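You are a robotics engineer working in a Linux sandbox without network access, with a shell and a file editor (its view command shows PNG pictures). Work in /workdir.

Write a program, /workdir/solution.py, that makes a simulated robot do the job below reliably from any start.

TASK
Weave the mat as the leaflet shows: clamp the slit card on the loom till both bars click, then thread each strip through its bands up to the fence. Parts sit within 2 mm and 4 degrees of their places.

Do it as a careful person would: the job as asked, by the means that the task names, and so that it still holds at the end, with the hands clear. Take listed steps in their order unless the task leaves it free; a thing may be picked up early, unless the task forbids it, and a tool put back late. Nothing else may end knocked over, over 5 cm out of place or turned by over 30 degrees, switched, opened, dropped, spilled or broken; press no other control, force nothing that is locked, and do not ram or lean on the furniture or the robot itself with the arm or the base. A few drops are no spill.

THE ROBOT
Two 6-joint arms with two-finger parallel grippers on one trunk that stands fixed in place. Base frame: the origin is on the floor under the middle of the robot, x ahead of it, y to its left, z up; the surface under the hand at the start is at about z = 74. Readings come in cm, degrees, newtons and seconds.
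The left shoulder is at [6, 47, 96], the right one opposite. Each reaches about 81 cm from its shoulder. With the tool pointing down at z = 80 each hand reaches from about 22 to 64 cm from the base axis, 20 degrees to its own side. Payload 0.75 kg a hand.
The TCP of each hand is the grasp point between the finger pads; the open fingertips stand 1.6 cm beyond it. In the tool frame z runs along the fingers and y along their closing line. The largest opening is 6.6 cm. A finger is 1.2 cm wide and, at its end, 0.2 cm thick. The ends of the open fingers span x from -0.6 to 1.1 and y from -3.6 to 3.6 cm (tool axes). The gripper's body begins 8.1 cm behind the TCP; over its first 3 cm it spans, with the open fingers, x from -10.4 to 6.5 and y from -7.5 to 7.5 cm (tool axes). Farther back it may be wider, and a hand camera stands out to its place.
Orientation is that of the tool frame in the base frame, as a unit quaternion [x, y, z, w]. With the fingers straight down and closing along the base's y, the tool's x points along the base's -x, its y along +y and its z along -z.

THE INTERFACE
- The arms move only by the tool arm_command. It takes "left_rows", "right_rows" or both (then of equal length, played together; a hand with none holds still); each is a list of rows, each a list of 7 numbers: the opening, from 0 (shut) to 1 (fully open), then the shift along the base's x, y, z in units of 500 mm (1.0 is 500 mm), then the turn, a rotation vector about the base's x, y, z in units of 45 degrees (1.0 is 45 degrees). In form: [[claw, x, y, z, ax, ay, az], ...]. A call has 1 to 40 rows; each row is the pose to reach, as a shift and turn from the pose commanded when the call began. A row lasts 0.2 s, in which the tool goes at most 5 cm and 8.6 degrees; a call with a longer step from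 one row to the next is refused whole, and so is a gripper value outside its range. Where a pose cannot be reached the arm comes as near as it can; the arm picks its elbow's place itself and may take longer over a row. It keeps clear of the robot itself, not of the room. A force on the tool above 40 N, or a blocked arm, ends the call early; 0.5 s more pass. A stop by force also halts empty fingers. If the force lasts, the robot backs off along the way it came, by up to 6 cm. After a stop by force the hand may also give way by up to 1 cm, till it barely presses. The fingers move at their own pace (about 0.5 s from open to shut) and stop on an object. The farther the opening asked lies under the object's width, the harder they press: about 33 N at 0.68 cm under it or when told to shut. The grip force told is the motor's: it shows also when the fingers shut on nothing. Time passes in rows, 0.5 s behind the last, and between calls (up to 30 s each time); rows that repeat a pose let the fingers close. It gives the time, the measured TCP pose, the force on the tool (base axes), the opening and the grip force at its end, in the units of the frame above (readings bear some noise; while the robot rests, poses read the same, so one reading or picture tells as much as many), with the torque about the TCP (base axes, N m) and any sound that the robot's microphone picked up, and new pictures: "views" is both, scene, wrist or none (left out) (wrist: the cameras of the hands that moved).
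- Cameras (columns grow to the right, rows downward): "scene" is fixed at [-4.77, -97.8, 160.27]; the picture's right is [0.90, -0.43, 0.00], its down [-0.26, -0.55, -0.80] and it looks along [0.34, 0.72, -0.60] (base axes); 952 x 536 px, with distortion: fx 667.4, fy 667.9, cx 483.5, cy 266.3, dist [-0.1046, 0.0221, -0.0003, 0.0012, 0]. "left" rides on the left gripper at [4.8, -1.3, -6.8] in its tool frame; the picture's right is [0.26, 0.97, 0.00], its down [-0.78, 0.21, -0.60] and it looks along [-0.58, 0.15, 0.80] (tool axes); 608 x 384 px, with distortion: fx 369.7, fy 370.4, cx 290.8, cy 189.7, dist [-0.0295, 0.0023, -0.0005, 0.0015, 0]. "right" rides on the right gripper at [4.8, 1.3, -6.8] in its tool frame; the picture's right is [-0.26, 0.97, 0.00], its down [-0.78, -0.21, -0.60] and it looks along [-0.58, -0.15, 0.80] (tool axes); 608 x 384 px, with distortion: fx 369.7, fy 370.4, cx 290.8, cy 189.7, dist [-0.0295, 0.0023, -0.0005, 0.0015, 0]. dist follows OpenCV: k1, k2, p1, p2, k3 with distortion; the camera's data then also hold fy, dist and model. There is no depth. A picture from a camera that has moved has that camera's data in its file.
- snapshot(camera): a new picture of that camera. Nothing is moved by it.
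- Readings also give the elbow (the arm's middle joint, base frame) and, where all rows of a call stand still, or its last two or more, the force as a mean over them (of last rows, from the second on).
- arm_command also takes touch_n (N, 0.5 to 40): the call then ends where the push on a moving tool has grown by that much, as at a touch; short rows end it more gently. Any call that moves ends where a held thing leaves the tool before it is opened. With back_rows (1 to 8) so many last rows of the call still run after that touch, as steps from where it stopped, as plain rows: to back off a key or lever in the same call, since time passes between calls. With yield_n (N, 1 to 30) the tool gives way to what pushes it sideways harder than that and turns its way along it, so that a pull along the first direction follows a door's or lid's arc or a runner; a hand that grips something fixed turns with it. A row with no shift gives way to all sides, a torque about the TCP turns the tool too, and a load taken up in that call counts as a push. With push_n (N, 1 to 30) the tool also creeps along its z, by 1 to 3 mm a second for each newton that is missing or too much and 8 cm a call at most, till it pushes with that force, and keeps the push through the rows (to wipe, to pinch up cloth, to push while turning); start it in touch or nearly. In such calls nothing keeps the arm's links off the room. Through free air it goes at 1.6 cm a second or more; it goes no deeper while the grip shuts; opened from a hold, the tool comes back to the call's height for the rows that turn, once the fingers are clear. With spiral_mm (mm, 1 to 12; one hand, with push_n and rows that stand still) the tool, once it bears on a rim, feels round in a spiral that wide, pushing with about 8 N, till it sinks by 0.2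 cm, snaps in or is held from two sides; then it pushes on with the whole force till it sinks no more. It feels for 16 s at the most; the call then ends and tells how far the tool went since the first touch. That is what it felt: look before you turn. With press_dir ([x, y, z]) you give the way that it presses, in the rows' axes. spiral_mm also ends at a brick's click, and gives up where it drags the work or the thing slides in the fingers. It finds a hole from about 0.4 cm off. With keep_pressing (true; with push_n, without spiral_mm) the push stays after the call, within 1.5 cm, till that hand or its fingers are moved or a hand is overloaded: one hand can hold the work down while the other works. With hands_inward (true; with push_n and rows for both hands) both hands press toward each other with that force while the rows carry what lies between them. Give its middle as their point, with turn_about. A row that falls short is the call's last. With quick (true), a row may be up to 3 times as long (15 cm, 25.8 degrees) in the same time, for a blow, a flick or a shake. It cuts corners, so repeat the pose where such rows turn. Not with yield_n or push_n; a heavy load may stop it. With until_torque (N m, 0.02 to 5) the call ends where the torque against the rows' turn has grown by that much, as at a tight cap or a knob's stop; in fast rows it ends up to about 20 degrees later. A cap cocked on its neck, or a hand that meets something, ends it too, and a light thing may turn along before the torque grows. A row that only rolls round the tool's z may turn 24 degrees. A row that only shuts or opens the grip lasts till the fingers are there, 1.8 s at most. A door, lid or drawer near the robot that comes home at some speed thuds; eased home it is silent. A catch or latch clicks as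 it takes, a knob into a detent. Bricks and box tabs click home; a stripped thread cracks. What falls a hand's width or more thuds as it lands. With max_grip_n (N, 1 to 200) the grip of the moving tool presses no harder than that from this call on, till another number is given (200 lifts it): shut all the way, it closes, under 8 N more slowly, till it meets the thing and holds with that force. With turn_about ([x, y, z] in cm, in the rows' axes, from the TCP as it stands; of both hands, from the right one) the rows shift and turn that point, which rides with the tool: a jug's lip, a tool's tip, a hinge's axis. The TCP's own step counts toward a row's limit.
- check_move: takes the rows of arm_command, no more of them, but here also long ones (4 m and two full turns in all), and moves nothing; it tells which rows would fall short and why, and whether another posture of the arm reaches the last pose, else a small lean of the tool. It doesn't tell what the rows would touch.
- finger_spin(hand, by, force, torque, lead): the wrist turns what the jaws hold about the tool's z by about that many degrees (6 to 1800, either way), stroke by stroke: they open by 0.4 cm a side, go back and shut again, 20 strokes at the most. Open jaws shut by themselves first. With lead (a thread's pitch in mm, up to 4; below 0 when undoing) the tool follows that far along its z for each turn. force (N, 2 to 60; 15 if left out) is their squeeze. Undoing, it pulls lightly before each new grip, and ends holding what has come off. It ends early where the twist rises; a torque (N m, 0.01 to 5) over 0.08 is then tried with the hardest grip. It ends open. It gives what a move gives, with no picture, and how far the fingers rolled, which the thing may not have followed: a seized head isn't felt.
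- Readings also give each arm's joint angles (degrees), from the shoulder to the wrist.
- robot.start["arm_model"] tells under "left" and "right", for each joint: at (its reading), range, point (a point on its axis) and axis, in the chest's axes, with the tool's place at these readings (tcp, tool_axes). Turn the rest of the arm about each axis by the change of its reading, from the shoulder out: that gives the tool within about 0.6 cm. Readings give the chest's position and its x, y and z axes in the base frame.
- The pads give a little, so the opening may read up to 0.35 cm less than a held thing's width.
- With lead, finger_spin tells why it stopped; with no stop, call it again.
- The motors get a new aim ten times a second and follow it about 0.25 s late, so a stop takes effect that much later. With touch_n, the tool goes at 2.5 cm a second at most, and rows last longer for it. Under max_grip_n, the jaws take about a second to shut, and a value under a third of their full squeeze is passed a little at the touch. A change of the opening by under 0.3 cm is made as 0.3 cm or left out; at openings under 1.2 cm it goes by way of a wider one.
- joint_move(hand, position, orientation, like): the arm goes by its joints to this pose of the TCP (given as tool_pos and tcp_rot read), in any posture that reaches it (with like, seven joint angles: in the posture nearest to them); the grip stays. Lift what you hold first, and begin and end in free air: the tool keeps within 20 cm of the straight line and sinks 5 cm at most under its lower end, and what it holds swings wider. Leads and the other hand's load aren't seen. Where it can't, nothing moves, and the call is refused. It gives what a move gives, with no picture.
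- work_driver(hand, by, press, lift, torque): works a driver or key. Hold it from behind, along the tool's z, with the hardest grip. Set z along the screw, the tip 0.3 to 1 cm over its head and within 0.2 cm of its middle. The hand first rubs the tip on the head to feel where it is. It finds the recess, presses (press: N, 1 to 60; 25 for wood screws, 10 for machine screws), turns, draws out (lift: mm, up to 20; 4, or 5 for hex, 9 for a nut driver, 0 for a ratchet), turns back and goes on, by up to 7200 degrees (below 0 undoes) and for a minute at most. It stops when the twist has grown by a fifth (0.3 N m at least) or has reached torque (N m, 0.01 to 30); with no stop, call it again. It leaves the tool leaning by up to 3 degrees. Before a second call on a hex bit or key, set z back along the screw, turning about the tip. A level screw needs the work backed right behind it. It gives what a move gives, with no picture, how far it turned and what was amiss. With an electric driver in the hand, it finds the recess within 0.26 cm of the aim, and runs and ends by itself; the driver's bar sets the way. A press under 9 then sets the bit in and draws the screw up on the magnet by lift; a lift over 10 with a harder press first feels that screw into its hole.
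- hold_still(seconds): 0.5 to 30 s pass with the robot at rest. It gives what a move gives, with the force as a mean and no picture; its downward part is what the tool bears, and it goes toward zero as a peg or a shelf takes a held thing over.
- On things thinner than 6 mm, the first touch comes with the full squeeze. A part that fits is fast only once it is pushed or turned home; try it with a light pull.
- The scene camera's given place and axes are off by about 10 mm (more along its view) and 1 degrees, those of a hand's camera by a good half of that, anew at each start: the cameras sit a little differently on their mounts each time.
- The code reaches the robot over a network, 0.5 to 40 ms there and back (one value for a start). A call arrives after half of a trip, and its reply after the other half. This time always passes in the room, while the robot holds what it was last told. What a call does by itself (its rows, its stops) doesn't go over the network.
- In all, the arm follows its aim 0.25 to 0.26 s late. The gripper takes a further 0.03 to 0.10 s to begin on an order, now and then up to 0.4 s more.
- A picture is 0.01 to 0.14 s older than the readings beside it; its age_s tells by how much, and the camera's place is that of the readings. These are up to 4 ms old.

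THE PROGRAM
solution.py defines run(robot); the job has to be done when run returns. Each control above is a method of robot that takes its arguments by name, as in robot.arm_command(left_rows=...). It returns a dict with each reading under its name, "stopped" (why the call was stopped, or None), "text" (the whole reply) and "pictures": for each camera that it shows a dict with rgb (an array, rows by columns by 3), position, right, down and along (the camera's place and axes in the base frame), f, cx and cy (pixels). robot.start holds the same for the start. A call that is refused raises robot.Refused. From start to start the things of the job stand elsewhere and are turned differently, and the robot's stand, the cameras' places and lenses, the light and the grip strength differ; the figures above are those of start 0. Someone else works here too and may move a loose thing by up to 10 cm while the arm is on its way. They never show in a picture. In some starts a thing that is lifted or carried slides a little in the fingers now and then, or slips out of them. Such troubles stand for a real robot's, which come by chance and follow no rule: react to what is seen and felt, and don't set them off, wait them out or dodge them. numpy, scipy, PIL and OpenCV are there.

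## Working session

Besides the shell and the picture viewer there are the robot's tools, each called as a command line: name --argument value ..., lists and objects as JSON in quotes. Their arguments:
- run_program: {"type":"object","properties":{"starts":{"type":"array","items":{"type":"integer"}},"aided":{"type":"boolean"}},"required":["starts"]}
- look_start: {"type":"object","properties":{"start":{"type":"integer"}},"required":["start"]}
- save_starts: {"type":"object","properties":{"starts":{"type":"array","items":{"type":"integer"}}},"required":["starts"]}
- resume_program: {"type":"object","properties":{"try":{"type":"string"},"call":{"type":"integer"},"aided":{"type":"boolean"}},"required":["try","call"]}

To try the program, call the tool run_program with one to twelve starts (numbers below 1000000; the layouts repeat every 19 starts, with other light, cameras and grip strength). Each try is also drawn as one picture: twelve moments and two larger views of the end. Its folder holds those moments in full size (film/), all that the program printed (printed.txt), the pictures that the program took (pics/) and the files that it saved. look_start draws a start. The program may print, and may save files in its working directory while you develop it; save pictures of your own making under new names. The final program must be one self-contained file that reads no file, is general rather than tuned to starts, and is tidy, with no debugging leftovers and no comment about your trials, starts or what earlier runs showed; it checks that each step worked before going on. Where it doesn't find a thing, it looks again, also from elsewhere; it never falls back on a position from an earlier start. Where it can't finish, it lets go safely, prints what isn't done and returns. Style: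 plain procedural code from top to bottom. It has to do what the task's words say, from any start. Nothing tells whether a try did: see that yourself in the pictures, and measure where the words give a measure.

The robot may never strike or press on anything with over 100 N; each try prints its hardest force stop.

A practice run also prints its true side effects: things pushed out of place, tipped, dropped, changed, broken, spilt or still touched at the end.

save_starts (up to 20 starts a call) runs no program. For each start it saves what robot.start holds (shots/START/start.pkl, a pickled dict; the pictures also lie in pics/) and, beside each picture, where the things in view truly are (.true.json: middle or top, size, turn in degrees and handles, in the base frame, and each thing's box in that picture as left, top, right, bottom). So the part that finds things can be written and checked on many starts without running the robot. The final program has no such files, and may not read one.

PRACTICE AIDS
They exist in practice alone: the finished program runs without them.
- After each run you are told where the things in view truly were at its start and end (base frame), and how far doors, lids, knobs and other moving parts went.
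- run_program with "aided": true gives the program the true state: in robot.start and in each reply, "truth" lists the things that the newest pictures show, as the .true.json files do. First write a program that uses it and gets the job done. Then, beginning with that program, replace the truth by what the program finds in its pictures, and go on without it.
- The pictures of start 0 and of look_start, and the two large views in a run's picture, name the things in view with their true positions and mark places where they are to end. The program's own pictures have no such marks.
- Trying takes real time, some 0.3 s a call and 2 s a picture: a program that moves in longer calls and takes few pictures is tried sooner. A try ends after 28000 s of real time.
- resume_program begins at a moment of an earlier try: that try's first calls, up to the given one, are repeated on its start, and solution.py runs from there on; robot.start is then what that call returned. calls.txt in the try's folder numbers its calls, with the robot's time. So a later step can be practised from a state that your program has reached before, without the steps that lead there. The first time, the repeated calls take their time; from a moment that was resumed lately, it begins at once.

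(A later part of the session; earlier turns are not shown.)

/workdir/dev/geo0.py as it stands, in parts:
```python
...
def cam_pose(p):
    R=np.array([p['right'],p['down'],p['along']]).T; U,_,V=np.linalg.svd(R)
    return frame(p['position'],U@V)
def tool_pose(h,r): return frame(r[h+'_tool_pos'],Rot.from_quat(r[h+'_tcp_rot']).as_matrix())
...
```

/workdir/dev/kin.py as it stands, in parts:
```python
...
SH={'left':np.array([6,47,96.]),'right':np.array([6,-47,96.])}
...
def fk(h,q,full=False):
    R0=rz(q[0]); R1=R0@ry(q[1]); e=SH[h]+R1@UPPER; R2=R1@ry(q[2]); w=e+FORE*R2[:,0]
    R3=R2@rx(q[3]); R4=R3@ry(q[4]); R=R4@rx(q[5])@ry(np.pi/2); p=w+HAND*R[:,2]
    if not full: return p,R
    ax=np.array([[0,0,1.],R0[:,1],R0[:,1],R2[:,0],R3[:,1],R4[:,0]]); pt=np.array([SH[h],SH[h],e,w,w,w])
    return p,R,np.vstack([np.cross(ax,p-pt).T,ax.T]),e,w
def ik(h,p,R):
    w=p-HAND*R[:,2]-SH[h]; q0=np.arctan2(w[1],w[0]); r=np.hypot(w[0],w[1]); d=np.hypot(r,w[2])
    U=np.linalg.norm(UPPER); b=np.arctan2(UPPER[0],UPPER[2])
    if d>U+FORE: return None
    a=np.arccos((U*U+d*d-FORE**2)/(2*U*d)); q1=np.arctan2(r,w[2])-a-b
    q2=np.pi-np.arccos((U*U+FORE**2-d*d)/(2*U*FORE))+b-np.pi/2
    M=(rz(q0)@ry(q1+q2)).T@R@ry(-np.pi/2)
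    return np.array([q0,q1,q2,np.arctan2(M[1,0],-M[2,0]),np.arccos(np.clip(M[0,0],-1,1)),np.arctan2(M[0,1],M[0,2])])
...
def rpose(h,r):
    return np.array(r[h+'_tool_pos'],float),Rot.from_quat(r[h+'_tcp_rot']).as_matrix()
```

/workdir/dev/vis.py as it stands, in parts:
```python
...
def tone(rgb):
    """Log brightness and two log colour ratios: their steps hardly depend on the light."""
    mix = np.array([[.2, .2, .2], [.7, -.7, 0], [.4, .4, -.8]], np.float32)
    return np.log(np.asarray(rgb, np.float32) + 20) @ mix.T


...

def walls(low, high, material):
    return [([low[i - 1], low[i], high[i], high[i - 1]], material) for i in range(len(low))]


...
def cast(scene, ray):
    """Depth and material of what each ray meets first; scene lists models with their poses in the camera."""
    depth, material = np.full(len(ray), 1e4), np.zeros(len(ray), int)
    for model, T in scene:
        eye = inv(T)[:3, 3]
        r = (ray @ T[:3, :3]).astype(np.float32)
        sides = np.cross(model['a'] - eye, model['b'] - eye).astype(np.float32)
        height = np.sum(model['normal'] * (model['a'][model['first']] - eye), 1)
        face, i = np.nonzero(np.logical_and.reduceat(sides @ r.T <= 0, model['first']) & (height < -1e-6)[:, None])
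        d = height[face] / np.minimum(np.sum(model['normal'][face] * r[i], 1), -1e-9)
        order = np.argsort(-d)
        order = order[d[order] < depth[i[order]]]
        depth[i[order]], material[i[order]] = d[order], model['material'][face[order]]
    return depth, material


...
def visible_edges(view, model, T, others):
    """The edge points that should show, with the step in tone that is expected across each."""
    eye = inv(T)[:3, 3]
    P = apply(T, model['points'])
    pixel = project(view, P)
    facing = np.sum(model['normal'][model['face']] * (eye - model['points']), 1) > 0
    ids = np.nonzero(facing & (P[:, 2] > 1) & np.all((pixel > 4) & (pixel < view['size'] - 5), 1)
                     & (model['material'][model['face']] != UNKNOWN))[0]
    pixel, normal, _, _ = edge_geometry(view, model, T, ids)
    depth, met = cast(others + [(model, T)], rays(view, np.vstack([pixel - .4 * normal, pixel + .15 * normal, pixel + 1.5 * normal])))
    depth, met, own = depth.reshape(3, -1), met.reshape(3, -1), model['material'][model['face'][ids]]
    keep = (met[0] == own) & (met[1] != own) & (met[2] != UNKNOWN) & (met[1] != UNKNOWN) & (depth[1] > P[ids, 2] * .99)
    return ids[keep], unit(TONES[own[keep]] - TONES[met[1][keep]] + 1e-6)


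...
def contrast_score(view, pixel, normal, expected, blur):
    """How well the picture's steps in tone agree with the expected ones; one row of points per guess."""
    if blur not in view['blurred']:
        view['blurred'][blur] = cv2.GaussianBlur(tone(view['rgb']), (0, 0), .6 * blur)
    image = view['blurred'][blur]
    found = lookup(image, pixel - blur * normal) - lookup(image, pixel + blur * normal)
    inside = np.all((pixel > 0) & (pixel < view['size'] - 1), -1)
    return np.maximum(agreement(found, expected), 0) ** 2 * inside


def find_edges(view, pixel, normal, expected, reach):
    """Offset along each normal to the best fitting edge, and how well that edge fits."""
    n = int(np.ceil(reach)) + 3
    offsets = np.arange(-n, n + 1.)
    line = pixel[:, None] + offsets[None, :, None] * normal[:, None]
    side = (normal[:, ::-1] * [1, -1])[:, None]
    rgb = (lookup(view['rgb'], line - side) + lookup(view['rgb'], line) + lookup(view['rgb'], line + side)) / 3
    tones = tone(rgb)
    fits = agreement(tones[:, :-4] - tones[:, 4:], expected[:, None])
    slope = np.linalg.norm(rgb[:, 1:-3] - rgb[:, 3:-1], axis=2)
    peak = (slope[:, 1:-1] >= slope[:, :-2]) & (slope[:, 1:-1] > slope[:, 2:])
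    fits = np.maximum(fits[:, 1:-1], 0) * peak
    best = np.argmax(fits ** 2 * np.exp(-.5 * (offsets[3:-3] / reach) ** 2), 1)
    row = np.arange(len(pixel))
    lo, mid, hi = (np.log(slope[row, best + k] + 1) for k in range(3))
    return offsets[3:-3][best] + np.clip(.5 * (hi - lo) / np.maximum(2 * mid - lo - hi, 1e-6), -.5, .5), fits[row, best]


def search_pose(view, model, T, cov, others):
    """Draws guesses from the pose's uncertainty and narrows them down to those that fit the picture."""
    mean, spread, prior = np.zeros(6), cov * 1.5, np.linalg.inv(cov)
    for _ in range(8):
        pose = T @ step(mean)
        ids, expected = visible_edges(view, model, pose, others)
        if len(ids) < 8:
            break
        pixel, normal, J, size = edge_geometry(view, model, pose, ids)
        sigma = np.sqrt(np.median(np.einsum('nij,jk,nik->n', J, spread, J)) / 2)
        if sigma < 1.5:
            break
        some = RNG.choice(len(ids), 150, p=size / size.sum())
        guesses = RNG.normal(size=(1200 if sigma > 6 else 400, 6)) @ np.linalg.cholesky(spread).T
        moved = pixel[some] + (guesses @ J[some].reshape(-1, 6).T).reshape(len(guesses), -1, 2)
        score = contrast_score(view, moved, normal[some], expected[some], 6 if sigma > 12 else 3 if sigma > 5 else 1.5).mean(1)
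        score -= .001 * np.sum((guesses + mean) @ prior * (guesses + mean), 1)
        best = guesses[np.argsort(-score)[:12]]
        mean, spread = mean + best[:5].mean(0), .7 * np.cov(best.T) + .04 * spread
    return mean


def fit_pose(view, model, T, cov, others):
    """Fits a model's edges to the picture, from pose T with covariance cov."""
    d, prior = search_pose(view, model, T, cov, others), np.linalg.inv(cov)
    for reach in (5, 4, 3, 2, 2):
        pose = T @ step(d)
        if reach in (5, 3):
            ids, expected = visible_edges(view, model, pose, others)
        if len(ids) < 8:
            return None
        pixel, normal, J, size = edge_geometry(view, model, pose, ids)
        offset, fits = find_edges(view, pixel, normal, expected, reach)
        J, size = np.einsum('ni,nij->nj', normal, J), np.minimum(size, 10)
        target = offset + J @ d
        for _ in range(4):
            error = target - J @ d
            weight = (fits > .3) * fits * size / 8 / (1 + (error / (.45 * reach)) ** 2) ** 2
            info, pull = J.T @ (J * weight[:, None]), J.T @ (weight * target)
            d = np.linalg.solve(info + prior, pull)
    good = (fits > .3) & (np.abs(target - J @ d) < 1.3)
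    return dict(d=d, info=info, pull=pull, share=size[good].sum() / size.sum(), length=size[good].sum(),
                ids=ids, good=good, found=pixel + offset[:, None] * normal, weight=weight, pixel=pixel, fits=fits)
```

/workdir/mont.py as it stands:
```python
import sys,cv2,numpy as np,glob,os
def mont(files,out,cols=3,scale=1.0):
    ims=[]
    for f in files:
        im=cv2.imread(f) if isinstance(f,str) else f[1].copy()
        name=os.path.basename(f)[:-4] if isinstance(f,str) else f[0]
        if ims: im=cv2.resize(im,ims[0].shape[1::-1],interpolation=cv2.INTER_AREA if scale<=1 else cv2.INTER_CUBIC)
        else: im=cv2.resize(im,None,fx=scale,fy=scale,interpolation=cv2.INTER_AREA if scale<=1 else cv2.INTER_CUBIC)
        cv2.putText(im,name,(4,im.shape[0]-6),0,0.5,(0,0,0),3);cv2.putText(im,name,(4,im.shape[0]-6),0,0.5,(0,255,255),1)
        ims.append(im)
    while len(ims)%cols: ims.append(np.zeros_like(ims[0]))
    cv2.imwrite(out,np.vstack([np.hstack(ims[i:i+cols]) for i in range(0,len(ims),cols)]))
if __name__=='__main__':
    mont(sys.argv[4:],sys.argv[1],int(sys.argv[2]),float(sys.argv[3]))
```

```bash
cd /workdir; python3 - <<'E'
import json,glob,numpy as np
for s in range(19):
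    th={}
    for f in glob.glob(f'shots/{s}/pics/*.true.json'):
        for t in json.load(open(f))['things']: th[(t['name'],tuple(t['centre']))]=t
    L=[t for t in th.values() if t['name']=='weaving loom'][0]; K=np.array(L['centre'][:2])+[0,.5]
    out=[]
    for dx in(-8.6,8.6):
        for sy in(47,-47):
            # min wrist distance for lean<=45deg, grip 2.5 off-centre
            dy=abs(sy-K[1])-2.5; out.append([round(float(np.linalg.norm([K[0]+dx-6,dy-20*np.sin(t),-16.5+20*np.cos(t)])),1) for t in np.radians([0,45])])
    print(s,K,out,[(np.round(np.array(t['centre'][:2])-K,1).tolist(),t['yaw']) for t in th.values() if t['name'] in('clamp bar','slit card')])
E
```

```text
0 [45.5  3.6] [[51.4, 40.9], [57.3, 46.0], [63.2, 55.1], [68.1, 58.9]] [([0.0, 21.0], -88.0), ([15.5, 21.0], -93.0), ([19.7, -26.4], 8.0)]
1 [45.5 -1.4] [[55.4, 44.4], [53.1, 42.4], [66.6, 57.7], [64.7, 56.2]] [([0.0, 21.0], -88.0), ([15.5, 21.0], -93.0), ([15.5, -21.0], -87.0)]
2 [55.5 -1.4] [[61.6, 51.8], [59.5, 50.2], [74.1, 66.3], [72.4, 65.0]] [([0.0, 21.0], -88.0), ([15.5, 21.0], -93.0), ([15.5, -21.0], -87.0)]
3 [40.5  8.6] [[44.4, 33.9], [59.2, 46.8], [56.2, 48.3], [68.5, 58.1]] [([0.0, 21.0], -88.0), ([15.5, 21.0], -93.0), ([15.5, -21.0], -87.0)]
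4 [50.5 -6.4] [[62.4, 51.4], [52.5, 43.2], [73.6, 64.6], [65.4, 58.3]] [([0.0, 21.0], -88.0), ([15.5, 21.0], -93.0), ([15.5, -21.0], -87.0)]
5 [50.5  8.6] [[50.9, 42.0], [64.2, 53.0], [64.2, 57.4], [75.2, 65.9]] [([1.0, 20.0], 91.0), ([15.5, 21.0], -93.0), ([15.5, -21.0], -87.0)]
6 [45.5 -6.4] [[59.6, 48.1], [49.2, 39.2], [70.1, 60.6], [61.5, 53.8]] [([0.0, 21.0], -88.0), ([15.5, 21.0], -93.0), ([15.5, -21.0], -87.0)]
7 [45.5  3.6] [[51.4, 40.9], [57.3, 46.0], [63.2, 55.1], [68.1, 58.9]] [([0.0, 21.0], -88.0), ([15.5, 21.0], -93.0), ([15.5, -21.0], -87.0)]
8 [50.5  3.6] [[54.5, 44.8], [60.1, 49.5], [67.1, 59.5], [71.7, 63.1]] [([0.0, 21.0], -88.0), ([15.5, 21.0], -93.0), ([15.5, -21.0], -87.0)]
9 [50.5  3.6] [[54.5, 44.8], [60.1, 49.5], [67.1, 59.5], [71.7, 63.1]] [([0.0, 21.0], -88.0), ([15.5, 21.0], -93.0), ([15.5, -21.0], -87.0)]
10 [45.5 -6.4] [[59.6, 48.1], [49.2, 39.2], [70.1, 60.6], [61.5, 53.8]] [([0.0, 21.0], -88.0), ([15.5, 21.0], -93.0), ([15.5, -21.0], -87.0)]
11 [50.5  3.6] [[54.5, 44.8], [60.1, 49.5], [67.1, 59.5], [71.7, 63.1]] [([0.0, 21.0], -88.0), ([15.5, 21.0], -93.0), ([15.5, -21.0], -87.0)]
12 [45.5 -1.4] [[55.4, 44.4], [53.1, 42.4], [66.6, 57.7], [64.7, 56.2]] [([0.0, 21.0], -88.0), ([15.5, 21.0], -93.0), ([15.5, -21.0], -87.0)]
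13 [50.5  3.6] [[54.5, 44.8], [60.1, 49.5], [67.1, 59.5], [71.7, 63.1]] [([0.0, 21.0], -88.0), ([15.5, 21.0], -93.0), ([15.5, -21.0], -87.0)]
14 [45.5 -1.4] [[55.4, 44.4], [53.1, 42.4], [66.6, 57.7], [64.7, 56.2]] [([0.0, 21.0], -88.0), ([15.5, 21.0], -93.0), ([15.5, -21.0], -87.0)]
15 [50.5 -6.4] [[62.4, 51.4], [52.5, 43.2], [73.6, 64.6], [65.4, 58.3]] [([0.0, 21.0], -88.0), ([19.4, 26.8], -157.0), ([15.5, -21.0], -87.0)]
16 [50.5  3.6] [[54.5, 44.8], [60.1, 49.5], [67.1, 59.5], [71.7, 63.1]] [([0.0, 21.0], -88.0), ([15.5, 21.0], -93.0), ([15.5, -21.0], -87.0)]
17 [40.5 -6.4] [[57.2, 45.0], [46.2, 35.4], [66.8, 56.7], [57.6, 49.4]] [([0.0, 21.0], -88.0), ([15.5, 21.0], -93.0), ([15.5, -21.0], -87.0)]
18 [40.5 -6.4] [[57.2, 45.0], [46.2, 35.4], [66.8, 56.7], [57.6, 49.4]] [([0.0, 21.0], -88.0), ([15.5, 21.0], -93.0), ([15.5, -21.0], -87.0)]
```

```bash
cd /workdir; export OPENBLAS_NUM_THREADS=1; cat > am3.py <<'E'
import pickle,sys; sys.path.insert(0,'dev')
from kin import *
np.set_printoptions(precision=2,suppress=True,linewidth=200)
def grav(h,q):
    p,R,J,e,w=fk(h,q,True)
    pts=[((SH[h]+e)/2,.8,1),((e+w)/2,.8,2),(w+9*R[:,2]+1*R[:,0],.8,5)]
    org=[SH[h],SH[h],e,w,w,w]; t=np.zeros(6)
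    for c,m,k in pts:
        for j in range(k+1): t[j]+=np.cross((c-org[j])/100,[0,0,-9.81*m])@J[3:,j]
    return t
for run in('004_start17','004_start8'):
  L=pickle.load(open(f'runs/{run}/log.pkl','rb'))
  for h in SH:
    X=[];prev=None
    for t,kw,r in L[1:]:
        if kw and 'q' in kw and kw['h']==h:
            q=ik(h,*rpose(h,r))
            if prev is not None and t not in('finger',): X.append((np.degrees(kw['q']-q),np.degrees(q-prev),grav(h,q)))
            prev=q
    X=np.array(X); print(run,h,len(X))
    for j in range(6):
        lag,dq,g=X[:,:,j].T; k=abs(dq)>1
        A=np.c_[np.ones(len(g)),np.sign(dq),g,np.clip(dq/10,-1,1)][k]; c=np.linalg.lstsq(A,lag[k],rcond=None)[0]
        print('  ',j,c,'res',np.std(A@c-lag[k]).round(2),'g',g.mean().round(2),g.std().round(2),'mean centre',(c[0]+c[2]*g.mean()).round(2))
E
python3 am3.py
```

```text
004_start17 left 34
   0 [ 0.02  0.24  0.   -0.12] res 0.15 g 0.0 0.0 mean centre 0.02
   1 [-0.84  0.71 -0.04 -0.13] res 0.25 g 7.39 1.27 mean centre -1.17
   2 [ 4.21  0.27 -1.42  0.01] res 0.49 g 3.39 0.17 mean centre -0.59
   3 [-0.11  0.2  -0.93 -0.14] res 0.42 g -0.09 0.2 mean centre -0.02
   4 [-0.05  0.11  0.61 -0.06] res 0.34 g 0.06 0.11 mean centre -0.02
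   5 [ 0.07  0.33 -0.9  -0.11] res 0.46 g -0.01 0.03 mean centre 0.08
004_start17 right 32
   0 [-0.09  0.1   0.    0.07] res 0.15 g 0.0 0.0 mean centre -0.09
   1 [ 0.28  0.8  -0.2  -0.1 ] res 0.2 g 6.97 1.29 mean centre -1.1
   2 [ 0.81  0.3  -0.4   0.06] res 0.25 g 3.31 0.25 mean centre -0.51
   3 [-0.04  0.28 -0.57 -0.07] res 0.23 g 0.03 0.16 mean centre -0.05
   4 [-0.04 -0.03 -0.25  0.16] res 0.22 g 0.03 0.1 mean centre -0.05
   5 [-0.    0.15  2.9   0.29] res 0.3 g -0.01 0.02 mean centre -0.02
004_start8 left 33
   0 [-0.02  0.18  0.   -0.07] res 0.1 g 0.0 0.0 mean centre -0.02
   1 [ 0.29  0.71 -0.2   0.07] res 0.14 g 7.45 1.15 mean centre -1.18
   2 [-0.29  0.44 -0.07 -0.1 ] res 0.27 g 3.4 0.19 mean centre -0.53
   3 [-0.07  0.26 -0.89 -0.09] res 0.24 g -0.05 0.17 mean centre -0.02
   4 [ 0.07  0.16 -0.88 -0.17] res 0.24 g 0.11 0.11 mean centre -0.03
   5 [0.04 0.22 4.07 0.02] res 0.29 g -0.0 0.02 mean centre 0.02
004_start8 right 32
   0 [ 0.03  0.18  0.   -0.06] res 0.09 g 0.0 0.0 mean centre 0.03
   1 [ 0.58  0.78 -0.22  0.13] res 0.13 g 8.34 1.07 mean centre -1.25
   2 [-0.31  0.58 -0.11 -0.08] res 0.5 g 3.57 0.15 mean centre -0.69
   3 [ 0.04  0.15 -0.78 -0.02] res 0.16 g -0.06 0.15 mean centre 0.08
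   4 [-0.03  0.16 -0.14  0.02] res 0.27 g 0.14 0.14 mean centre -0.05
   5 [-0.04  0.34 -0.81 -0.08] res 0.19 g -0.01 0.02 mean centre -0.03
```

```bash
cd /workdir; python3 mont.py my/a.png 3 0.85 $(ls runs/002_start7/pics/0{08,10,12,15,17,19,22,24,26}_left.png); python3 -c "
import pickle; g=pickle.load(open('dev/D1.pkl','rb'))[0]['g']; print({k:round(float(v),3) for k,v in g.items()})"
```

```text
{'b0': 29.48, 'b1': 31.457, 'b2': 30.051, 'tl': 11.226, 'l0': 10.5, 'l1': 9.5, 'lx': 12.0, 'hx': 8.625, 'hy': 5.027, 'bhy': 5.011, 'lh': 2.684, 'pl': 7.422, 'p0': 7.15, 'pt': 0.196, 'pitch': 2.408, 'lw': 0.091, 'f0': 7.158, 'f1': 8.269, 'f2': 9.387, 'fh': 0.917, 'fl': 7.401, 'px': 8.627, 'py': 5.019, 'pr': 0.253, 'ph': 1.078, 'ph2': 1.255, 'pr2': 0.125, 'ct': 0.072, 'cr': 0.425, 'hr': 0.327, 'tw': 1.614, 'tt': 0.02, 'sw': 1.116, 'sw2': 1.049, 'bhr': 0.318, 'st': 0.027, 'stt': 0.02, 'sc': 0.94, 'sn': 0.304, 'shw': 0.853, 'sl': 8.214, 'cw': 7.04, 'cl': 11.235, 'th': 1.999, 'sth': 1.905, 'bl': 6.597, 'bw': 0.806, 'bh': 1.325, 'ax': 0.9, 'bx': -0.092, 'az': 1.6, 'bz': 1.577, 'ay': 0.0, 'at': 0.177, 'cx': 2.086, 'cy': 2.83, 'dx': -2.25, 'dy': 0.595, 'ex': 2.0}
```

View /workdir/my/a.png

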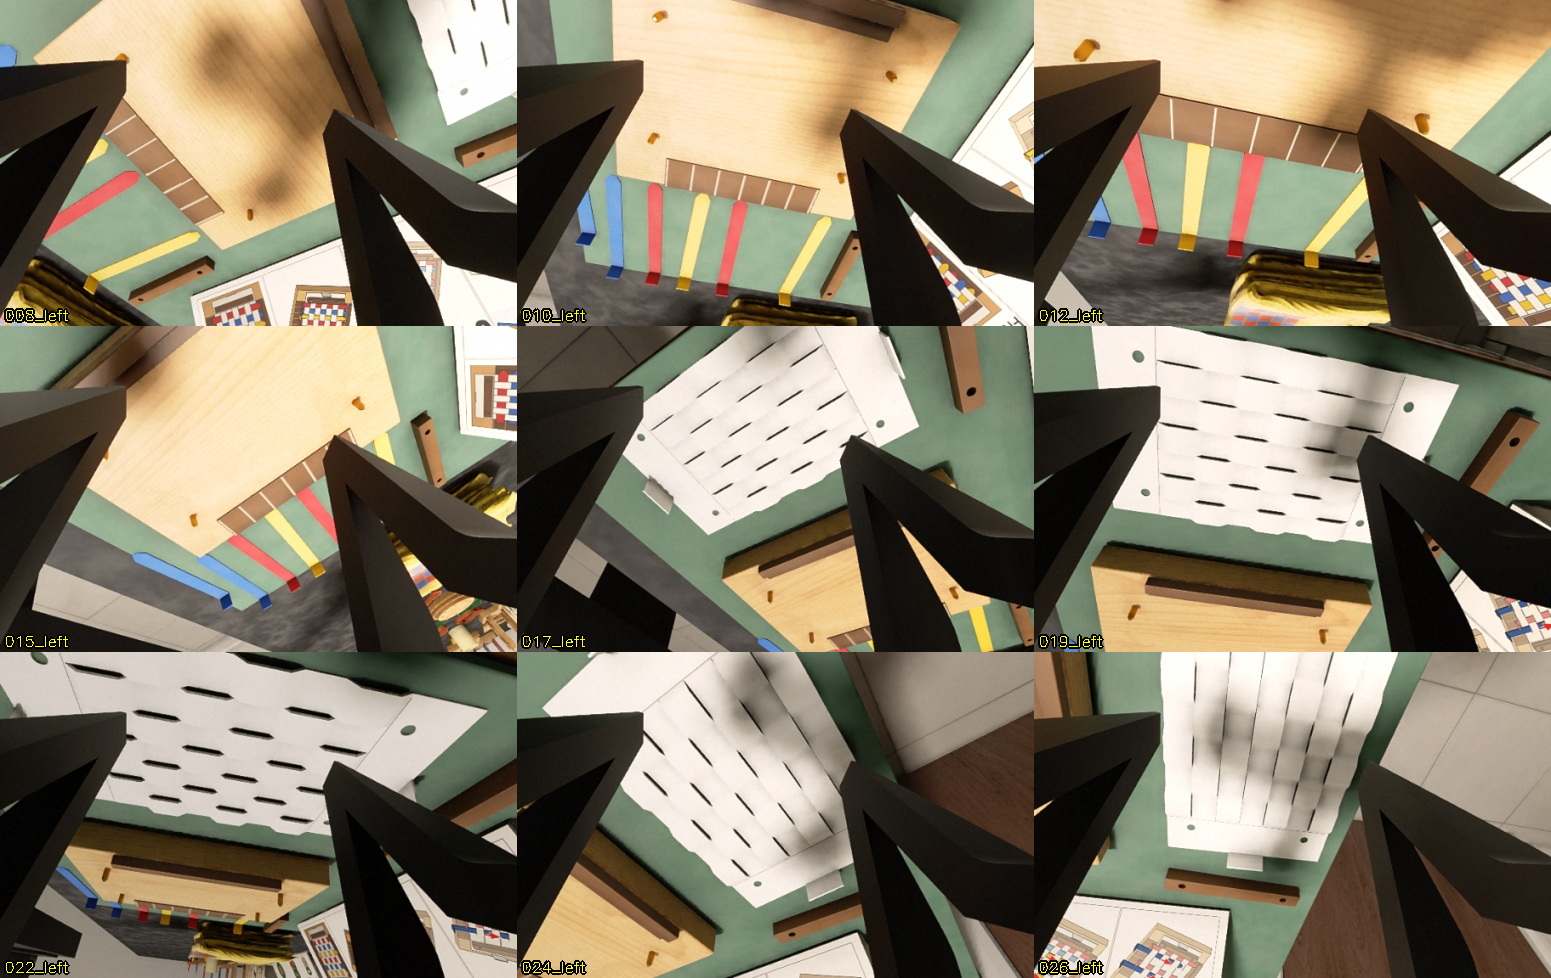

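```bash
mkdir -p /workdir/src; cd /workdir/src; cat > p1_frames.py <<'E'
"""Weaves the card mat: card onto the pegs, two bars clicked on, six strips threaded up to the fence.

Lengths are in cm and angles in radians. A pose is a 4 x 4 matrix.
"""
import cv2
import numpy as np
from scipy.spatial.transform import Rotation

HANDS = ('left', 'right')
OTHER = {'left': 'right', 'right': 'left'}
DEG = np.pi / 180
RNG = np.random.default_rng(0)


# ---------------------------------------------------------------- poses

def unit(v):
    v = np.asarray(v, float)
    return v / np.linalg.norm(v, axis=-1, keepdims=True)


def frame(position, axes=np.eye(3)):
    T = np.eye(4)
    T[:3, :3], T[:3, 3] = axes, position
    return T


def shift(x=0, y=0, z=0):
    return frame([x, y, z])


def turn(axis, angle):
    i, j = {'x': (1, 2), 'y': (2, 0), 'z': (0, 1)}[axis]
    T = np.eye(4)
    T[i, i] = T[j, j] = np.cos(angle)
    T[j, i] = np.sin(angle)
    T[i, j] = -T[j, i]
    return T


def inv(T):
    return frame(-T[:3, :3].T @ T[:3, 3], T[:3, :3].T)


def step(d):
    """The motion with shift d[:3] and rotation vector d[3:]."""
    return frame(d[:3], cv2.Rodrigues(np.array(d[3:], float))[0])


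def twist(T):
    """Shift and rotation vector of a motion."""
    return np.r_[T[:3, 3], Rotation.from_matrix(T[:3, :3]).as_rotvec()]


def apply(T, points):
    return np.asarray(points, float) @ T[:3, :3].T + T[:3, 3]


def adjoint(T):
    """Carries a small motion from frame T into the frame that T is given in."""
    A, (x, y, z) = np.zeros((6, 6)), T[:3, 3]
    A[:3, :3] = A[3:, 3:] = T[:3, :3]
    A[:3, 3:] = np.array([[0, -z, y], [z, 0, -x], [-y, x, 0]]) @ T[:3, :3]
    return A


E
cat > p2_shapes.py <<'E'
# ---------------------------------------------------------------- shapes of the things
# The loom's origin is on its top, amid the pegs, with y towards the fence. Each part has its
# origin in the middle of its underside, and the loom's axes when it is in its place.

TABLE_Z, BOARD_THICKNESS, LOOM_HEIGHT = 74., .9, 2.8
PEG_X, PEG_Y, PEG_HEIGHT = 8.6, 5., 1.27
LANE_PITCH, PLATE_HEIGHT, PLATE_START, BANDS_START, FENCE_Y = 2.4, .18, -10.5, -7., 8.26
CARD_THICKNESS, CARD_HALF, BAR_HEIGHT, STRIP_HALF, TAB_HEIGHT = .07, 11.2, 1.4, 8.2, 2.

COLOURS = {
    'table': (75, 73, 72), 'board': (125, 165, 135), 'wood': (235, 195, 130), 'wood side': (130, 98, 45),
    'walnut': (140, 95, 65), 'walnut side': (70, 45, 28), 'line': (235, 220, 195), 'brass': (175, 110, 20),
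    'card': (235, 232, 226), 'card tab': (175, 172, 165), 'slit': (40, 40, 36), 'hole': (140, 150, 110),
    'red': (220, 80, 85), 'blue': (90, 145, 215), 'yellow': (240, 215, 95),
    'red tab': (140, 25, 30), 'blue tab': (25, 60, 125), 'yellow tab': (180, 140, 25),
    'finger': (38, 35, 30), 'unknown': (100, 100, 100)}
MATERIALS = list(COLOURS)
UNKNOWN = MATERIALS.index('unknown')


def flat(outline, z):
    return [(x, y, z) for x, y in outline]


def rect(x0, x1, y0, y1):
    return [(x0, y0), (x1, y0), (x1, y1), (x0, y1)]


def circle(x, y, radius, corners=8):
    radius /= np.cos(np.pi / corners)
    return [(x + radius * np.cos(a), y + radius * np.sin(a)) for a in np.arange(corners) * 2 * np.pi / corners]


def walls(low, high, material):
    return [([low[i - 1], low[i], high[i], high[i - 1]], material) for i in range(len(low))]


def prism(outline, z0, z1, top, side):
    return [(flat(outline, z1), top)] + walls(flat(outline, z0), flat(outline, z1), side)


def lane_x(lane):
    return (lane - 2.5) * LANE_PITCH


def board_faces():
    return [(flat(rect(-18, 40, -30, 30), 0), 'board')]


def loom_faces():
    faces = prism(rect(-12, 12, PLATE_START, 9.5), .1 - LOOM_HEIGHT, 0, 'wood', 'wood side')
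    faces += prism(rect(-7.4, 7.4, PLATE_START, -7.13), 0, PLATE_HEIGHT, 'walnut', 'walnut')
    faces += prism(rect(-7.4, 7.4, 7.13, FENCE_Y), 0, PLATE_HEIGHT, 'walnut', 'walnut')
    faces += prism(rect(-7.4, 7.4, FENCE_Y, 9.37), 0, .91, 'walnut', 'walnut side')
    for x in np.arange(-3, 4) * LANE_PITCH:
        faces.append((flat(rect(x - .08, x + .08, -10.4, -7.25), PLATE_HEIGHT + .005), 'line'))
    for x, y in rect(-PEG_X, PEG_X, -PEG_Y, PEG_Y):
        foot, neck, tip = (flat(circle(x, y, r), z) for r, z in ((.25, 0), (.25, 1.07), (.125, PEG_HEIGHT)))
        faces += walls(foot, neck, 'brass') + walls(neck, tip, 'brass') + [(tip, 'brass')]
    return faces


def card_faces():
    low, high = CARD_THICKNESS, .49
    faces = [(flat(rect(-CARD_HALF, CARD_HALF, BANDS_START, -BANDS_START), low), 'card')]
    faces += [(flat(circle(x, y, .325), low + .005), 'hole') for x, y in rect(-PEG_X, PEG_X, -PEG_Y, PEG_Y)]
    for x in (-CARD_HALF, CARD_HALF - .05):
        faces += prism(rect(x, x + .05, -1.6, 1.6), 0, TAB_HEIGHT, 'card tab', 'card tab')
    for lane in range(6):
        x0, x1 = lane_x(lane) - 1.08, lane_x(lane) + 1.08
        mouth = rect(x0, x1, low, high - low)
        for y in BANDS_START + 2 * np.arange(1 - lane % 2, 7, 2):
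            faces += [(flat(rect(x0, x1, y, y + 2), high), 'card'), ([(x, y, z) for x, z in mouth], 'slit'),
                      ([(x, y + 2, z) for x, z in mouth[::-1]], 'slit')]
    return faces


def bar_faces():
    return (prism(rect(-.8, .8, -6.6, 6.6), .05, BAR_HEIGHT, 'walnut', 'walnut side')
            + [(flat(circle(0, y, .32), BAR_HEIGHT + .005), 'slit') for y in (-PEG_Y, PEG_Y)])


def strip_faces(colour):
    end = STRIP_HALF
    outline = [(-.85, -end), (.85, -end), (.85, end - .94), (.3, end), (-.3, end), (-.85, end - .94)]
    tab = prism(rect(-.85, .85, -end, .05 - end), 0, TAB_HEIGHT - .05, colour + ' tab', colour + ' tab')
    return [(flat(outline, .05), colour)] + tab


def finger_faces(gap):
    """Both fingers in the tool's frame; their roots only hide what is behind them."""
    a, b, a2, b2 = (.9, 0, 1.6), (-.092, 0, 1.577), (.9, .177, 1.6), (-.092, .177, 1.577)
    c, d, e, f = (2.086, 2.83, -4.4), (-2.25, .595, -4.4), (2., .595, -4.4), (-2.25, 2.83, -4.4)
    blade = [[a, b, d], [a, d, e], [a, e, c], [a, c, a2], [a2, c, f, b2], [b, b2, f, d], [a, a2, b2, b]]
    root = [(-3., -4.), (-3., -8.), (3.6, -8.), (3.6, -5.7), (2.25, -3.9)]
    inner, outer = ([(x, y, z) for x, z in root] for y in (.45, 3.4))
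    faces = [(face, 'finger') for face in blade] + walls(outer, inner, 'unknown') + [(inner, 'unknown')]
    return [([(x, side * (y + gap / 2), z) for x, y, z in face[::side]], material)
            for side in (1, -1) for face, material in faces]


def build(faces, spacing=.3):
    """A model from convex faces (corners anticlockwise from outside), with points along their edges."""
    corners = [np.array(face, float) for face, _ in faces]
    a, b = np.vstack(corners), np.vstack([np.roll(face, -1, 0) for face in corners])
    owner = np.repeat(np.arange(len(faces)), [len(face) for face in corners])
    length = np.linalg.norm(b - a, axis=1)
    count = np.maximum(1, np.round(length / spacing)).astype(int)
    edge = np.repeat(np.arange(len(a)), count)
    share = np.concatenate([(np.arange(n) + .5) / n for n in count])
    return dict(a=a, b=b, first=np.searchsorted(owner, np.arange(len(faces))),
                normal=unit([np.cross(face, np.roll(face, -1, 0)).sum(0) for face in corners]),
                material=np.array([MATERIALS.index(material) for _, material in faces]),
                points=a[edge] + share[:, None] * (b - a)[edge], along=unit(b - a)[edge],
                face=owner[edge], size=(length / count)[edge])


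E
cat > p3_edges.py <<'E'
# ---------------------------------------------------------------- fitting shapes to pictures

def tone(rgb):
    """Log brightness and two log colour ratios: their steps hardly depend on the light."""
    mix = np.array([[.2, .2, .2], [.7, -.7, 0], [.4, .4, -.8]], np.float32)
    return np.log(np.asarray(rgb, np.float32) + 20) @ mix.T


TONES = tone(list(COLOURS.values()))


def prepare(picture):
    """A view: the picture freed of lens distortion, with its camera matrix."""
    K = np.array([[picture['f'], 0, picture['cx']], [0, picture.get('fy', picture['f']), picture['cy']], [0, 0, 1]])
    rgb = np.ascontiguousarray(picture['rgb'], np.float32)
    size, lens = rgb.shape[1::-1], np.array(picture.get('dist', np.zeros(5)), float)
    maps = cv2.initUndistortRectifyMap(K, lens, None, K, size, cv2.CV_32FC1)
    rgb = cv2.remap(rgb, *maps, cv2.INTER_LINEAR, borderMode=cv2.BORDER_REPLICATE)
    return dict(rgb=cv2.GaussianBlur(rgb, (0, 0), .6), K=K, size=np.array(size), blurred={})


def project(view, points):
    K = view['K']
    return points[..., :2] / np.maximum(points[..., 2:], .1) * [K[0, 0], K[1, 1]] + K[:2, 2]


def rays(view, pixels):
    K = view['K']
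    return np.c_[(pixels - K[:2, 2]) / [K[0, 0], K[1, 1]], np.ones(len(pixels))]


def in_picture(view, points):
    pixel = project(view, points)
    return (points[..., 2] > 1) & np.all((pixel > 4) & (pixel < view['size'] - 5), -1)


def lookup(image, pixels):
    pixels = np.ascontiguousarray(pixels, np.float32)
    return cv2.remap(image, pixels, None, cv2.INTER_LINEAR, borderMode=cv2.BORDER_REPLICATE)


def cast(scene, ray):
    """Depth and material of what each ray meets first; scene lists models with their poses in the camera."""
    depth, material = np.full(len(ray), 1e4), np.zeros(len(ray), int)
    for model, T in scene:
        eye = inv(T)[:3, 3]
        r = (ray @ T[:3, :3]).astype(np.float32)
        sides = np.cross(model['a'] - eye, model['b'] - eye).astype(np.float32)
        height = np.sum(model['normal'] * (model['a'][model['first']] - eye), 1)
        face, i = np.nonzero(np.logical_and.reduceat(sides @ r.T <= 0, model['first']) & (height < -1e-6)[:, None])
        d = height[face] / np.minimum(np.sum(model['normal'][face] * r[i], 1), -1e-9)
        order = np.argsort(-d)
        order = order[d[order] < depth[i[order]]]
        depth[i[order]], material[i[order]] = d[order], model['material'][face[order]]
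    return depth, material


def edge_geometry(view, model, T, ids):
    """Pixels of edge points, their outward normals, how they move with the model, and their lengths."""
    X = model['points'][ids]
    P = apply(T, X)
    pixel = project(view, P)
    along = project(view, P + .01 * model['along'][ids] @ T[:3, :3].T) - pixel
    scale = np.linalg.norm(along, axis=1) + 1e-9
    normal = np.c_[-along[:, 1], along[:, 0]] / scale[:, None]
    z = np.maximum(P[:, 2], .1)[:, None, None]
    lens = view['K'][0, 0] / z * (T[:2, :3] - P[:, :2, None] / z * T[2, :3])
    return pixel, normal, np.concatenate([lens, np.cross(X[:, None], lens)], 2), 100 * scale * model['size'][ids]


def visible_edges(view, model, T, others):
    """The edge points that should show, with the step in tone that is expected across each."""
    P = apply(T, model['points'])
    facing = np.sum(model['normal'][model['face']] * (inv(T)[:3, 3] - model['points']), 1) > 0
    ids = np.nonzero(facing & in_picture(view, P) & (model['material'][model['face']] != UNKNOWN))[0]
    if len(ids) == 0:
        return ids, None
    pixel, normal, _, _ = edge_geometry(view, model, T, ids)
    probes = np.vstack([pixel + offset * normal for offset in (-.4, .15, 1.5)])
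    depth, met = (x.reshape(3, -1) for x in cast(others + [(model, T)], rays(view, probes)))
    own = model['material'][model['face'][ids]]
    keep = (met[0] == own) & (met[1] != own) & np.all(met != UNKNOWN, 0) & (depth[1] > P[ids, 2] * .99)
    return ids[keep], unit(TONES[own[keep]] - TONES[met[1][keep]] + 1e-6)


def agreement(found, expected):
    return np.sum(found * expected, -1) / (np.sqrt(np.sum(found * found, -1)) + .08)


def contrast_score(view, pixel, normal, expected, blur):
    """How well the picture's steps in tone agree with the expected ones; one row of points per guess."""
    if blur not in view['blurred']:
        view['blurred'][blur] = cv2.GaussianBlur(tone(view['rgb']), (0, 0), .6 * blur)
    image = view['blurred'][blur]
    found = lookup(image, pixel - blur * normal) - lookup(image, pixel + blur * normal)
    inside = np.all((pixel > 0) & (pixel < view['size'] - 1), -1)
    return np.mean(np.maximum(agreement(found, expected), 0) ** 2 * inside, 1)


def find_edges(view, pixel, normal, expected, reach):
    """Offset along each normal to the best fitting edge, and how well that edge fits."""
    offsets = np.arange(-reach - 3., reach + 4)
    line = pixel[:, None] + offsets[None, :, None] * normal[:, None]
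    side = (normal[:, ::-1] * [1, -1])[:, None]
    rgb = sum(lookup(view['rgb'], line + k * side) for k in (-1, 0, 1)) / 3
    tones = tone(rgb)
    fits = agreement(tones[:, :-4] - tones[:, 4:], expected[:, None])
    slope = np.linalg.norm(rgb[:, 1:-3] - rgb[:, 3:-1], axis=2)
    fits = np.maximum(fits[:, 1:-1], 0) * (slope[:, 1:-1] >= slope[:, :-2]) * (slope[:, 1:-1] > slope[:, 2:])
    best = np.argmax(fits ** 2 * np.exp(-.5 * (offsets[3:-3] / reach) ** 2), 1)
    row = np.arange(len(pixel))
    lo, mid, hi = (np.log(slope[row, best + k] + 1) for k in range(3))
    return offsets[3:-3][best] + np.clip(.5 * (hi - lo) / np.maximum(2 * mid - lo - hi, 1e-6), -.5, .5), fits[row, best]


def narrow_down(view, model, T, cov, others):
    """Draws guesses from the pose's uncertainty and narrows them down to those that fit the picture."""
    mean, spread, prior = np.zeros(6), cov * 1.5, np.linalg.inv(cov)
    for _ in range(8):
        pose = T @ step(mean)
        ids, expected = visible_edges(view, model, pose, others)
        if len(ids) < 8:
            break
        pixel, normal, J, size = edge_geometry(view, model, pose, ids)
        sigma = np.sqrt(np.median(np.einsum('nij,jk,nik->n', J, spread, J)) / 2)
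        if sigma < 1.5:
            break
        some = RNG.choice(len(ids), 150, p=size / size.sum())
        guesses = RNG.normal(size=(1200 if sigma > 6 else 400, 6)) @ np.linalg.cholesky(spread).T
        moved = pixel[some] + (guesses @ J[some].reshape(-1, 6).T).reshape(len(guesses), -1, 2)
        score = contrast_score(view, moved, normal[some], expected[some], 6 if sigma > 12 else 3 if sigma > 5 else 1.5)
        score -= .001 * np.sum((guesses + mean) @ prior * (guesses + mean), 1)
        best = guesses[np.argsort(-score)[:12]]
        mean, spread = mean + best[:5].mean(0), .7 * np.cov(best.T) + .04 * spread
    return mean


def fit_pose(view, model, T, cov, others):
    """Fits a model's edges to the picture, starting from pose T with covariance cov.

    Gives the correction d, the evidence for it (info, pull), and the length and share of the edges found.
    """
    d, prior = narrow_down(view, model, T, cov, others), np.linalg.inv(cov)
    for reach in (5, 4, 3, 2, 2):
        pose = T @ step(d)
        if reach in (5, 3):
            ids, expected = visible_edges(view, model, pose, others)
        if len(ids) < 8:
            return dict(share=0., length=0., due=0.)
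        pixel, normal, J, size = edge_geometry(view, model, pose, ids)
        offset, fits = find_edges(view, pixel, normal, expected, reach)
        J, size = np.einsum('ni,nij->nj', normal, J), np.minimum(size, 10)
        target = offset + J @ d
        for _ in range(4):
            weight = (fits > .3) * fits * size / 8 / (1 + ((target - J @ d) / (.45 * reach)) ** 2) ** 2
            info, pull = J.T @ (J * weight[:, None]), J.T @ (weight * target)
            d = np.linalg.solve(info + prior, pull)
    good = (fits > .3) & (np.abs(target - J @ d) < 1.3)
    DEBUG['fit'] = (pixel, good)  #D
    return dict(d=d, info=info, pull=pull, share=size[good].sum() / size.sum(), length=size[good].sum(), due=size.sum())


E
cat > p4_state.py <<'E'
# ---------------------------------------------------------------- arm geometry
# Six joints: waist, shoulder, elbow, forearm roll, wrist pitch, wrist roll. Poses are from the shoulder.

SHOULDER = {'left': shift(6, 47, 96), 'right': shift(6, -47, 96)}
UPPER_ARM, FOREARM, HAND_LENGTH, WRIST_REACH = (5.955, 30.), 30., 19.975, 59.8
LINKS = [(np.eye(4), 'z'), (np.eye(4), 'y'), (shift(UPPER_ARM[0], 0, UPPER_ARM[1]), 'y'),
         (shift(FOREARM), 'x'), (np.eye(4), 'y'), (np.eye(4), 'x')]
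FLANGE = turn('y', np.pi / 2) @ shift(z=HAND_LENGTH)
JOINT_LOW, JOINT_HIGH = DEG * np.array([[-170, -100, -80, -165, 10, -170], [170, 68, 85, 165, 120, 170]])


def link_poses(q):
    """The pose of each link, and last that of the tool."""
    poses = [np.eye(4)]
    for (link, axis), angle in zip(LINKS, q):
        poses.append(poses[-1] @ link @ turn(axis, angle))
    return poses[1:] + [poses[-1] @ FLANGE]


def joint_motions(poses):
    """The motion of the tool, in its own frame, for a turn of each joint."""
    back = inv(poses[6])
    return np.array([adjoint(back @ T)[:, 3 + 'xyz'.index(axis)] for T, (_, axis) in zip(poses, LINKS)]).T


def joints_for(T):
    """Joint angles for a tool pose, and the wrist's distance from the shoulder."""
    wrist = T[:3, 3] - HAND_LENGTH * T[:3, 2]
    upper, crank, distance = np.hypot(*UPPER_ARM), np.arctan2(*UPPER_ARM), np.linalg.norm(wrist)
    rise, bend = np.arccos(np.clip([(upper ** 2 + distance ** 2 - FOREARM ** 2) / (2 * upper * distance),
                                    (upper ** 2 + FOREARM ** 2 - distance ** 2) / (2 * upper * FOREARM)], -1, 1))
    q = [np.arctan2(wrist[1], wrist[0]), np.arccos(wrist[2] / distance) - rise - crank, np.pi / 2 - bend + crank]
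    M = turn('y', -q[1] - q[2]) @ turn('z', -q[0]) @ T @ turn('y', -np.pi / 2)
    q += [np.arctan2(M[1, 0], -M[2, 0]), np.arccos(np.clip(M[0, 0], -1, 1)), np.arctan2(M[0, 1], M[0, 2])]
    return np.array(q), distance


# ---------------------------------------------------------------- what is known, and how well
# One Kalman filter holds the errors of both arms, the mounts of the cameras and the poses of all things.

POSE, PARENT, SLOT, MODEL = {}, {}, {}, {}
COV = np.zeros((132, 132))
JOINTS, GAP = {}, {}


def declare(name, value, sigma, parent=None):
    """Begins, or begins anew, the estimate of a pose or of an arm's six joint offsets."""
    slot = SLOT.setdefault(name, slice(6 * len(SLOT), 6 * len(SLOT) + 6))
    POSE[name], PARENT[name] = value, parent
    COV[slot] = COV[:, slot] = 0
    loosen(name, sigma)


def loosen(name, sigma, about=np.eye(4)):
    """Allows for a motion of that size, in the given frame, which nobody has seen."""
    A = adjoint(about) * sigma
    COV[SLOT[name], SLOT[name]] += A @ A.T


def locate(name):
    """A pose in the base frame, and how it moves with the filter's state."""
    if name is None:
        return np.eye(4), np.zeros((6, len(COV)))
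    T, J = locate(PARENT[name])
    local, own = POSE[name], np.eye(6)
    if name.endswith(' arm'):
        poses = link_poses(JOINTS[name.split()[0]] + POSE[name])
        local, own = poses[6], joint_motions(poses)
    J = adjoint(inv(local)) @ J
    J[:, SLOT[name]] += own
    return T @ local, J


def relate(name, viewer):
    (T, J), (V, JV) = locate(name), locate(viewer)
    T = inv(V) @ T
    return T, J - adjoint(inv(T)) @ JV


def where(name, viewer=None):
    return relate(name, viewer)[0]


def attach(name, parent):
    """From now on the thing moves with that parent."""
    POSE[name], J = relate(name, parent)
    PARENT[name] = parent
    F = np.eye(len(COV))
    F[SLOT[name]] = J
    COV[:] = F @ COV @ F.T


def correct(name, viewer, info, pull):
    """Takes in evidence about the pose of one thing as seen from another."""
    before, expected, change = dict(POSE), where(name, viewer), np.zeros(len(COV))
    for _ in range(3):
        T, J = relate(name, viewer)
        gain = COV @ J.T @ np.linalg.inv(np.eye(6) + info @ J @ COV @ J.T)
        change = gain @ (pull + info @ (J @ change - twist(inv(expected) @ T)))
        for key, slot in SLOT.items():
            POSE[key] = before[key] + change[slot] if key.endswith(' arm') else before[key] @ step(change[slot])
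    COV[:] -= gain @ info @ J @ COV
    COV[:] = (COV + COV.T) / 2


def measure(view, name, tries=1):
    """The best fit of a thing's shape near its expected pose."""
    camera = view['camera']
    T, J = relate(name, camera)
    others = [(MODEL[key], where(key, camera)) for key in MODEL if key != name]
    fits = []
    while len(fits) < tries and not any(fit['share'] > .93 or fit['due'] == 0 for fit in fits):
        fits.append(fit_pose(view, MODEL[name], T, J @ COV @ J.T + SHAPE_ERROR, others))
        fits[-1]['drawn'] = DEBUG.pop('fit', None)  #D
    return max(fits, key=lambda fit: fit['share'] * fit['length'])


SHAPE_ERROR = np.diag([.015, .015, .025, .002, .002, .001]) ** 2


def track(view, name, tries=1, share=.55):
    """Corrects the estimates by a thing's edges in the view; tells whether the thing was seen."""
    fit = measure(view, name, tries)
    seen = fit['share'] > share and fit['length'] > 120
    note_fit(view, name, fit, seen)  #D
    if seen:
        soften = np.linalg.inv(np.eye(6) + fit['info'] @ SHAPE_ERROR)
        correct(name, view['camera'], soften @ fit['info'], soften @ fit['pull'])
    return seen


E
cd ..; python3 - <<'E'
import pickle,sys; sys.path.insert(0,'dev')
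from geo0 import *
np.set_printoptions(precision=3,suppress=True,linewidth=200)
for s in range(0,20,2):
    st=pickle.load(open(f'shots/{s}/start.pkl','rb'))
    print(s,[ (st[h+'_tool_pos'],twist(inv(tool_pose(h,st))@cam_pose(st['pictures'][h]))) for h in('left','right')],st['chest position'])
print(st['pictures']['left'].keys(), st['pictures']['left']['position'],st['pictures']['left']['right'])
E
```

```text
0 [([34.99, 5.01, 103.05], array([ 4.731, -1.291, -6.871, -0.543, -0.418,  1.264])), ([36.48, -20.29, 103.66], array([ 4.815,  1.343, -6.804, -0.449, -0.583,  1.76 ]))] [0.01, -0.0, 96.0]
2 [([34.75, 6.03, 98.75], array([ 4.741, -1.281, -6.851, -0.544, -0.418,  1.264])), ([45.65, -34.96, 100.4], array([ 4.844,  1.295, -6.805, -0.449, -0.582,  1.76 ]))] [-0.0, 0.02, 96.0]
4 [([35.18, 2.51, 96.53], array([ 4.738, -1.247, -6.833, -0.542, -0.419,  1.263])), ([42.79, -37.69, 101.62], array([ 4.802,  1.188, -6.812, -0.448, -0.582,  1.76 ]))] [-0.01, -0.02, 96.0]
6 [([28.79, -0.6, 99.78], array([ 4.728, -1.3  , -6.85 , -0.544, -0.417,  1.263])), ([41.36, -42.99, 105.67], array([ 4.805,  1.342, -6.841, -0.448, -0.583,  1.759]))] [-0.02, -0.01, 96.0]
8 [([34.95, 4.69, 99.79], array([ 4.775, -1.264, -6.897, -0.544, -0.418,  1.264])), ([30.98, -17.16, 109.74], array([ 4.691,  1.329, -6.837, -0.448, -0.583,  1.761]))] [0.0, 0.01, 96.01]
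10 [([28.76, -1.93, 99.71], array([ 4.741, -1.237, -6.861, -0.542, -0.419,  1.264])), ([30.71, -33.12, 104.48], array([ 4.777,  1.185, -6.804, -0.448, -0.584,  1.758]))] [0.0, -0.0, 96.0]
12 [([35.08, 3.57, 103.07], array([ 4.726, -1.295, -6.904, -0.542, -0.418,  1.262])), ([35.38, -26.77, 109.46], array([ 4.824,  1.337, -6.83 , -0.447, -0.582,  1.759]))] [0.01, -0.0, 95.99]
14 [([28.72, 3.35, 103.49], array([ 4.731, -1.247, -6.882, -0.544, -0.417,  1.264])), ([33.1, -25.55, 106.54], array([ 4.894,  1.243, -6.82 , -0.45 , -0.582,  1.76 ]))] [0.01, -0.01, 96.01]
16 [([34.96, 4.8, 99.76], array([ 4.719, -1.24 , -6.87 , -0.543, -0.418,  1.263])), ([36.85, -19.57, 102.35], array([ 4.832,  1.253, -6.802, -0.446, -0.583,  1.759]))] [-0.02, -0.01, 96.01]
18 [([28.67, -3.13, 99.67], array([ 4.731, -1.246, -6.902, -0.547, -0.418,  1.263])), ([33.93, -32.57, 106.31], array([ 4.855,  1.191, -6.835, -0.45 , -0.582,  1.759]))] [0.01, 0.01, 96.01]
dict_keys(['position', 'right', 'down', 'along', 'f', 'cx', 'cy', 'fy', 'dist', 'model', 'age_s', 'rgb']) [ 24.    -4.5  106.59] [-0.252  0.968  0.026]
```

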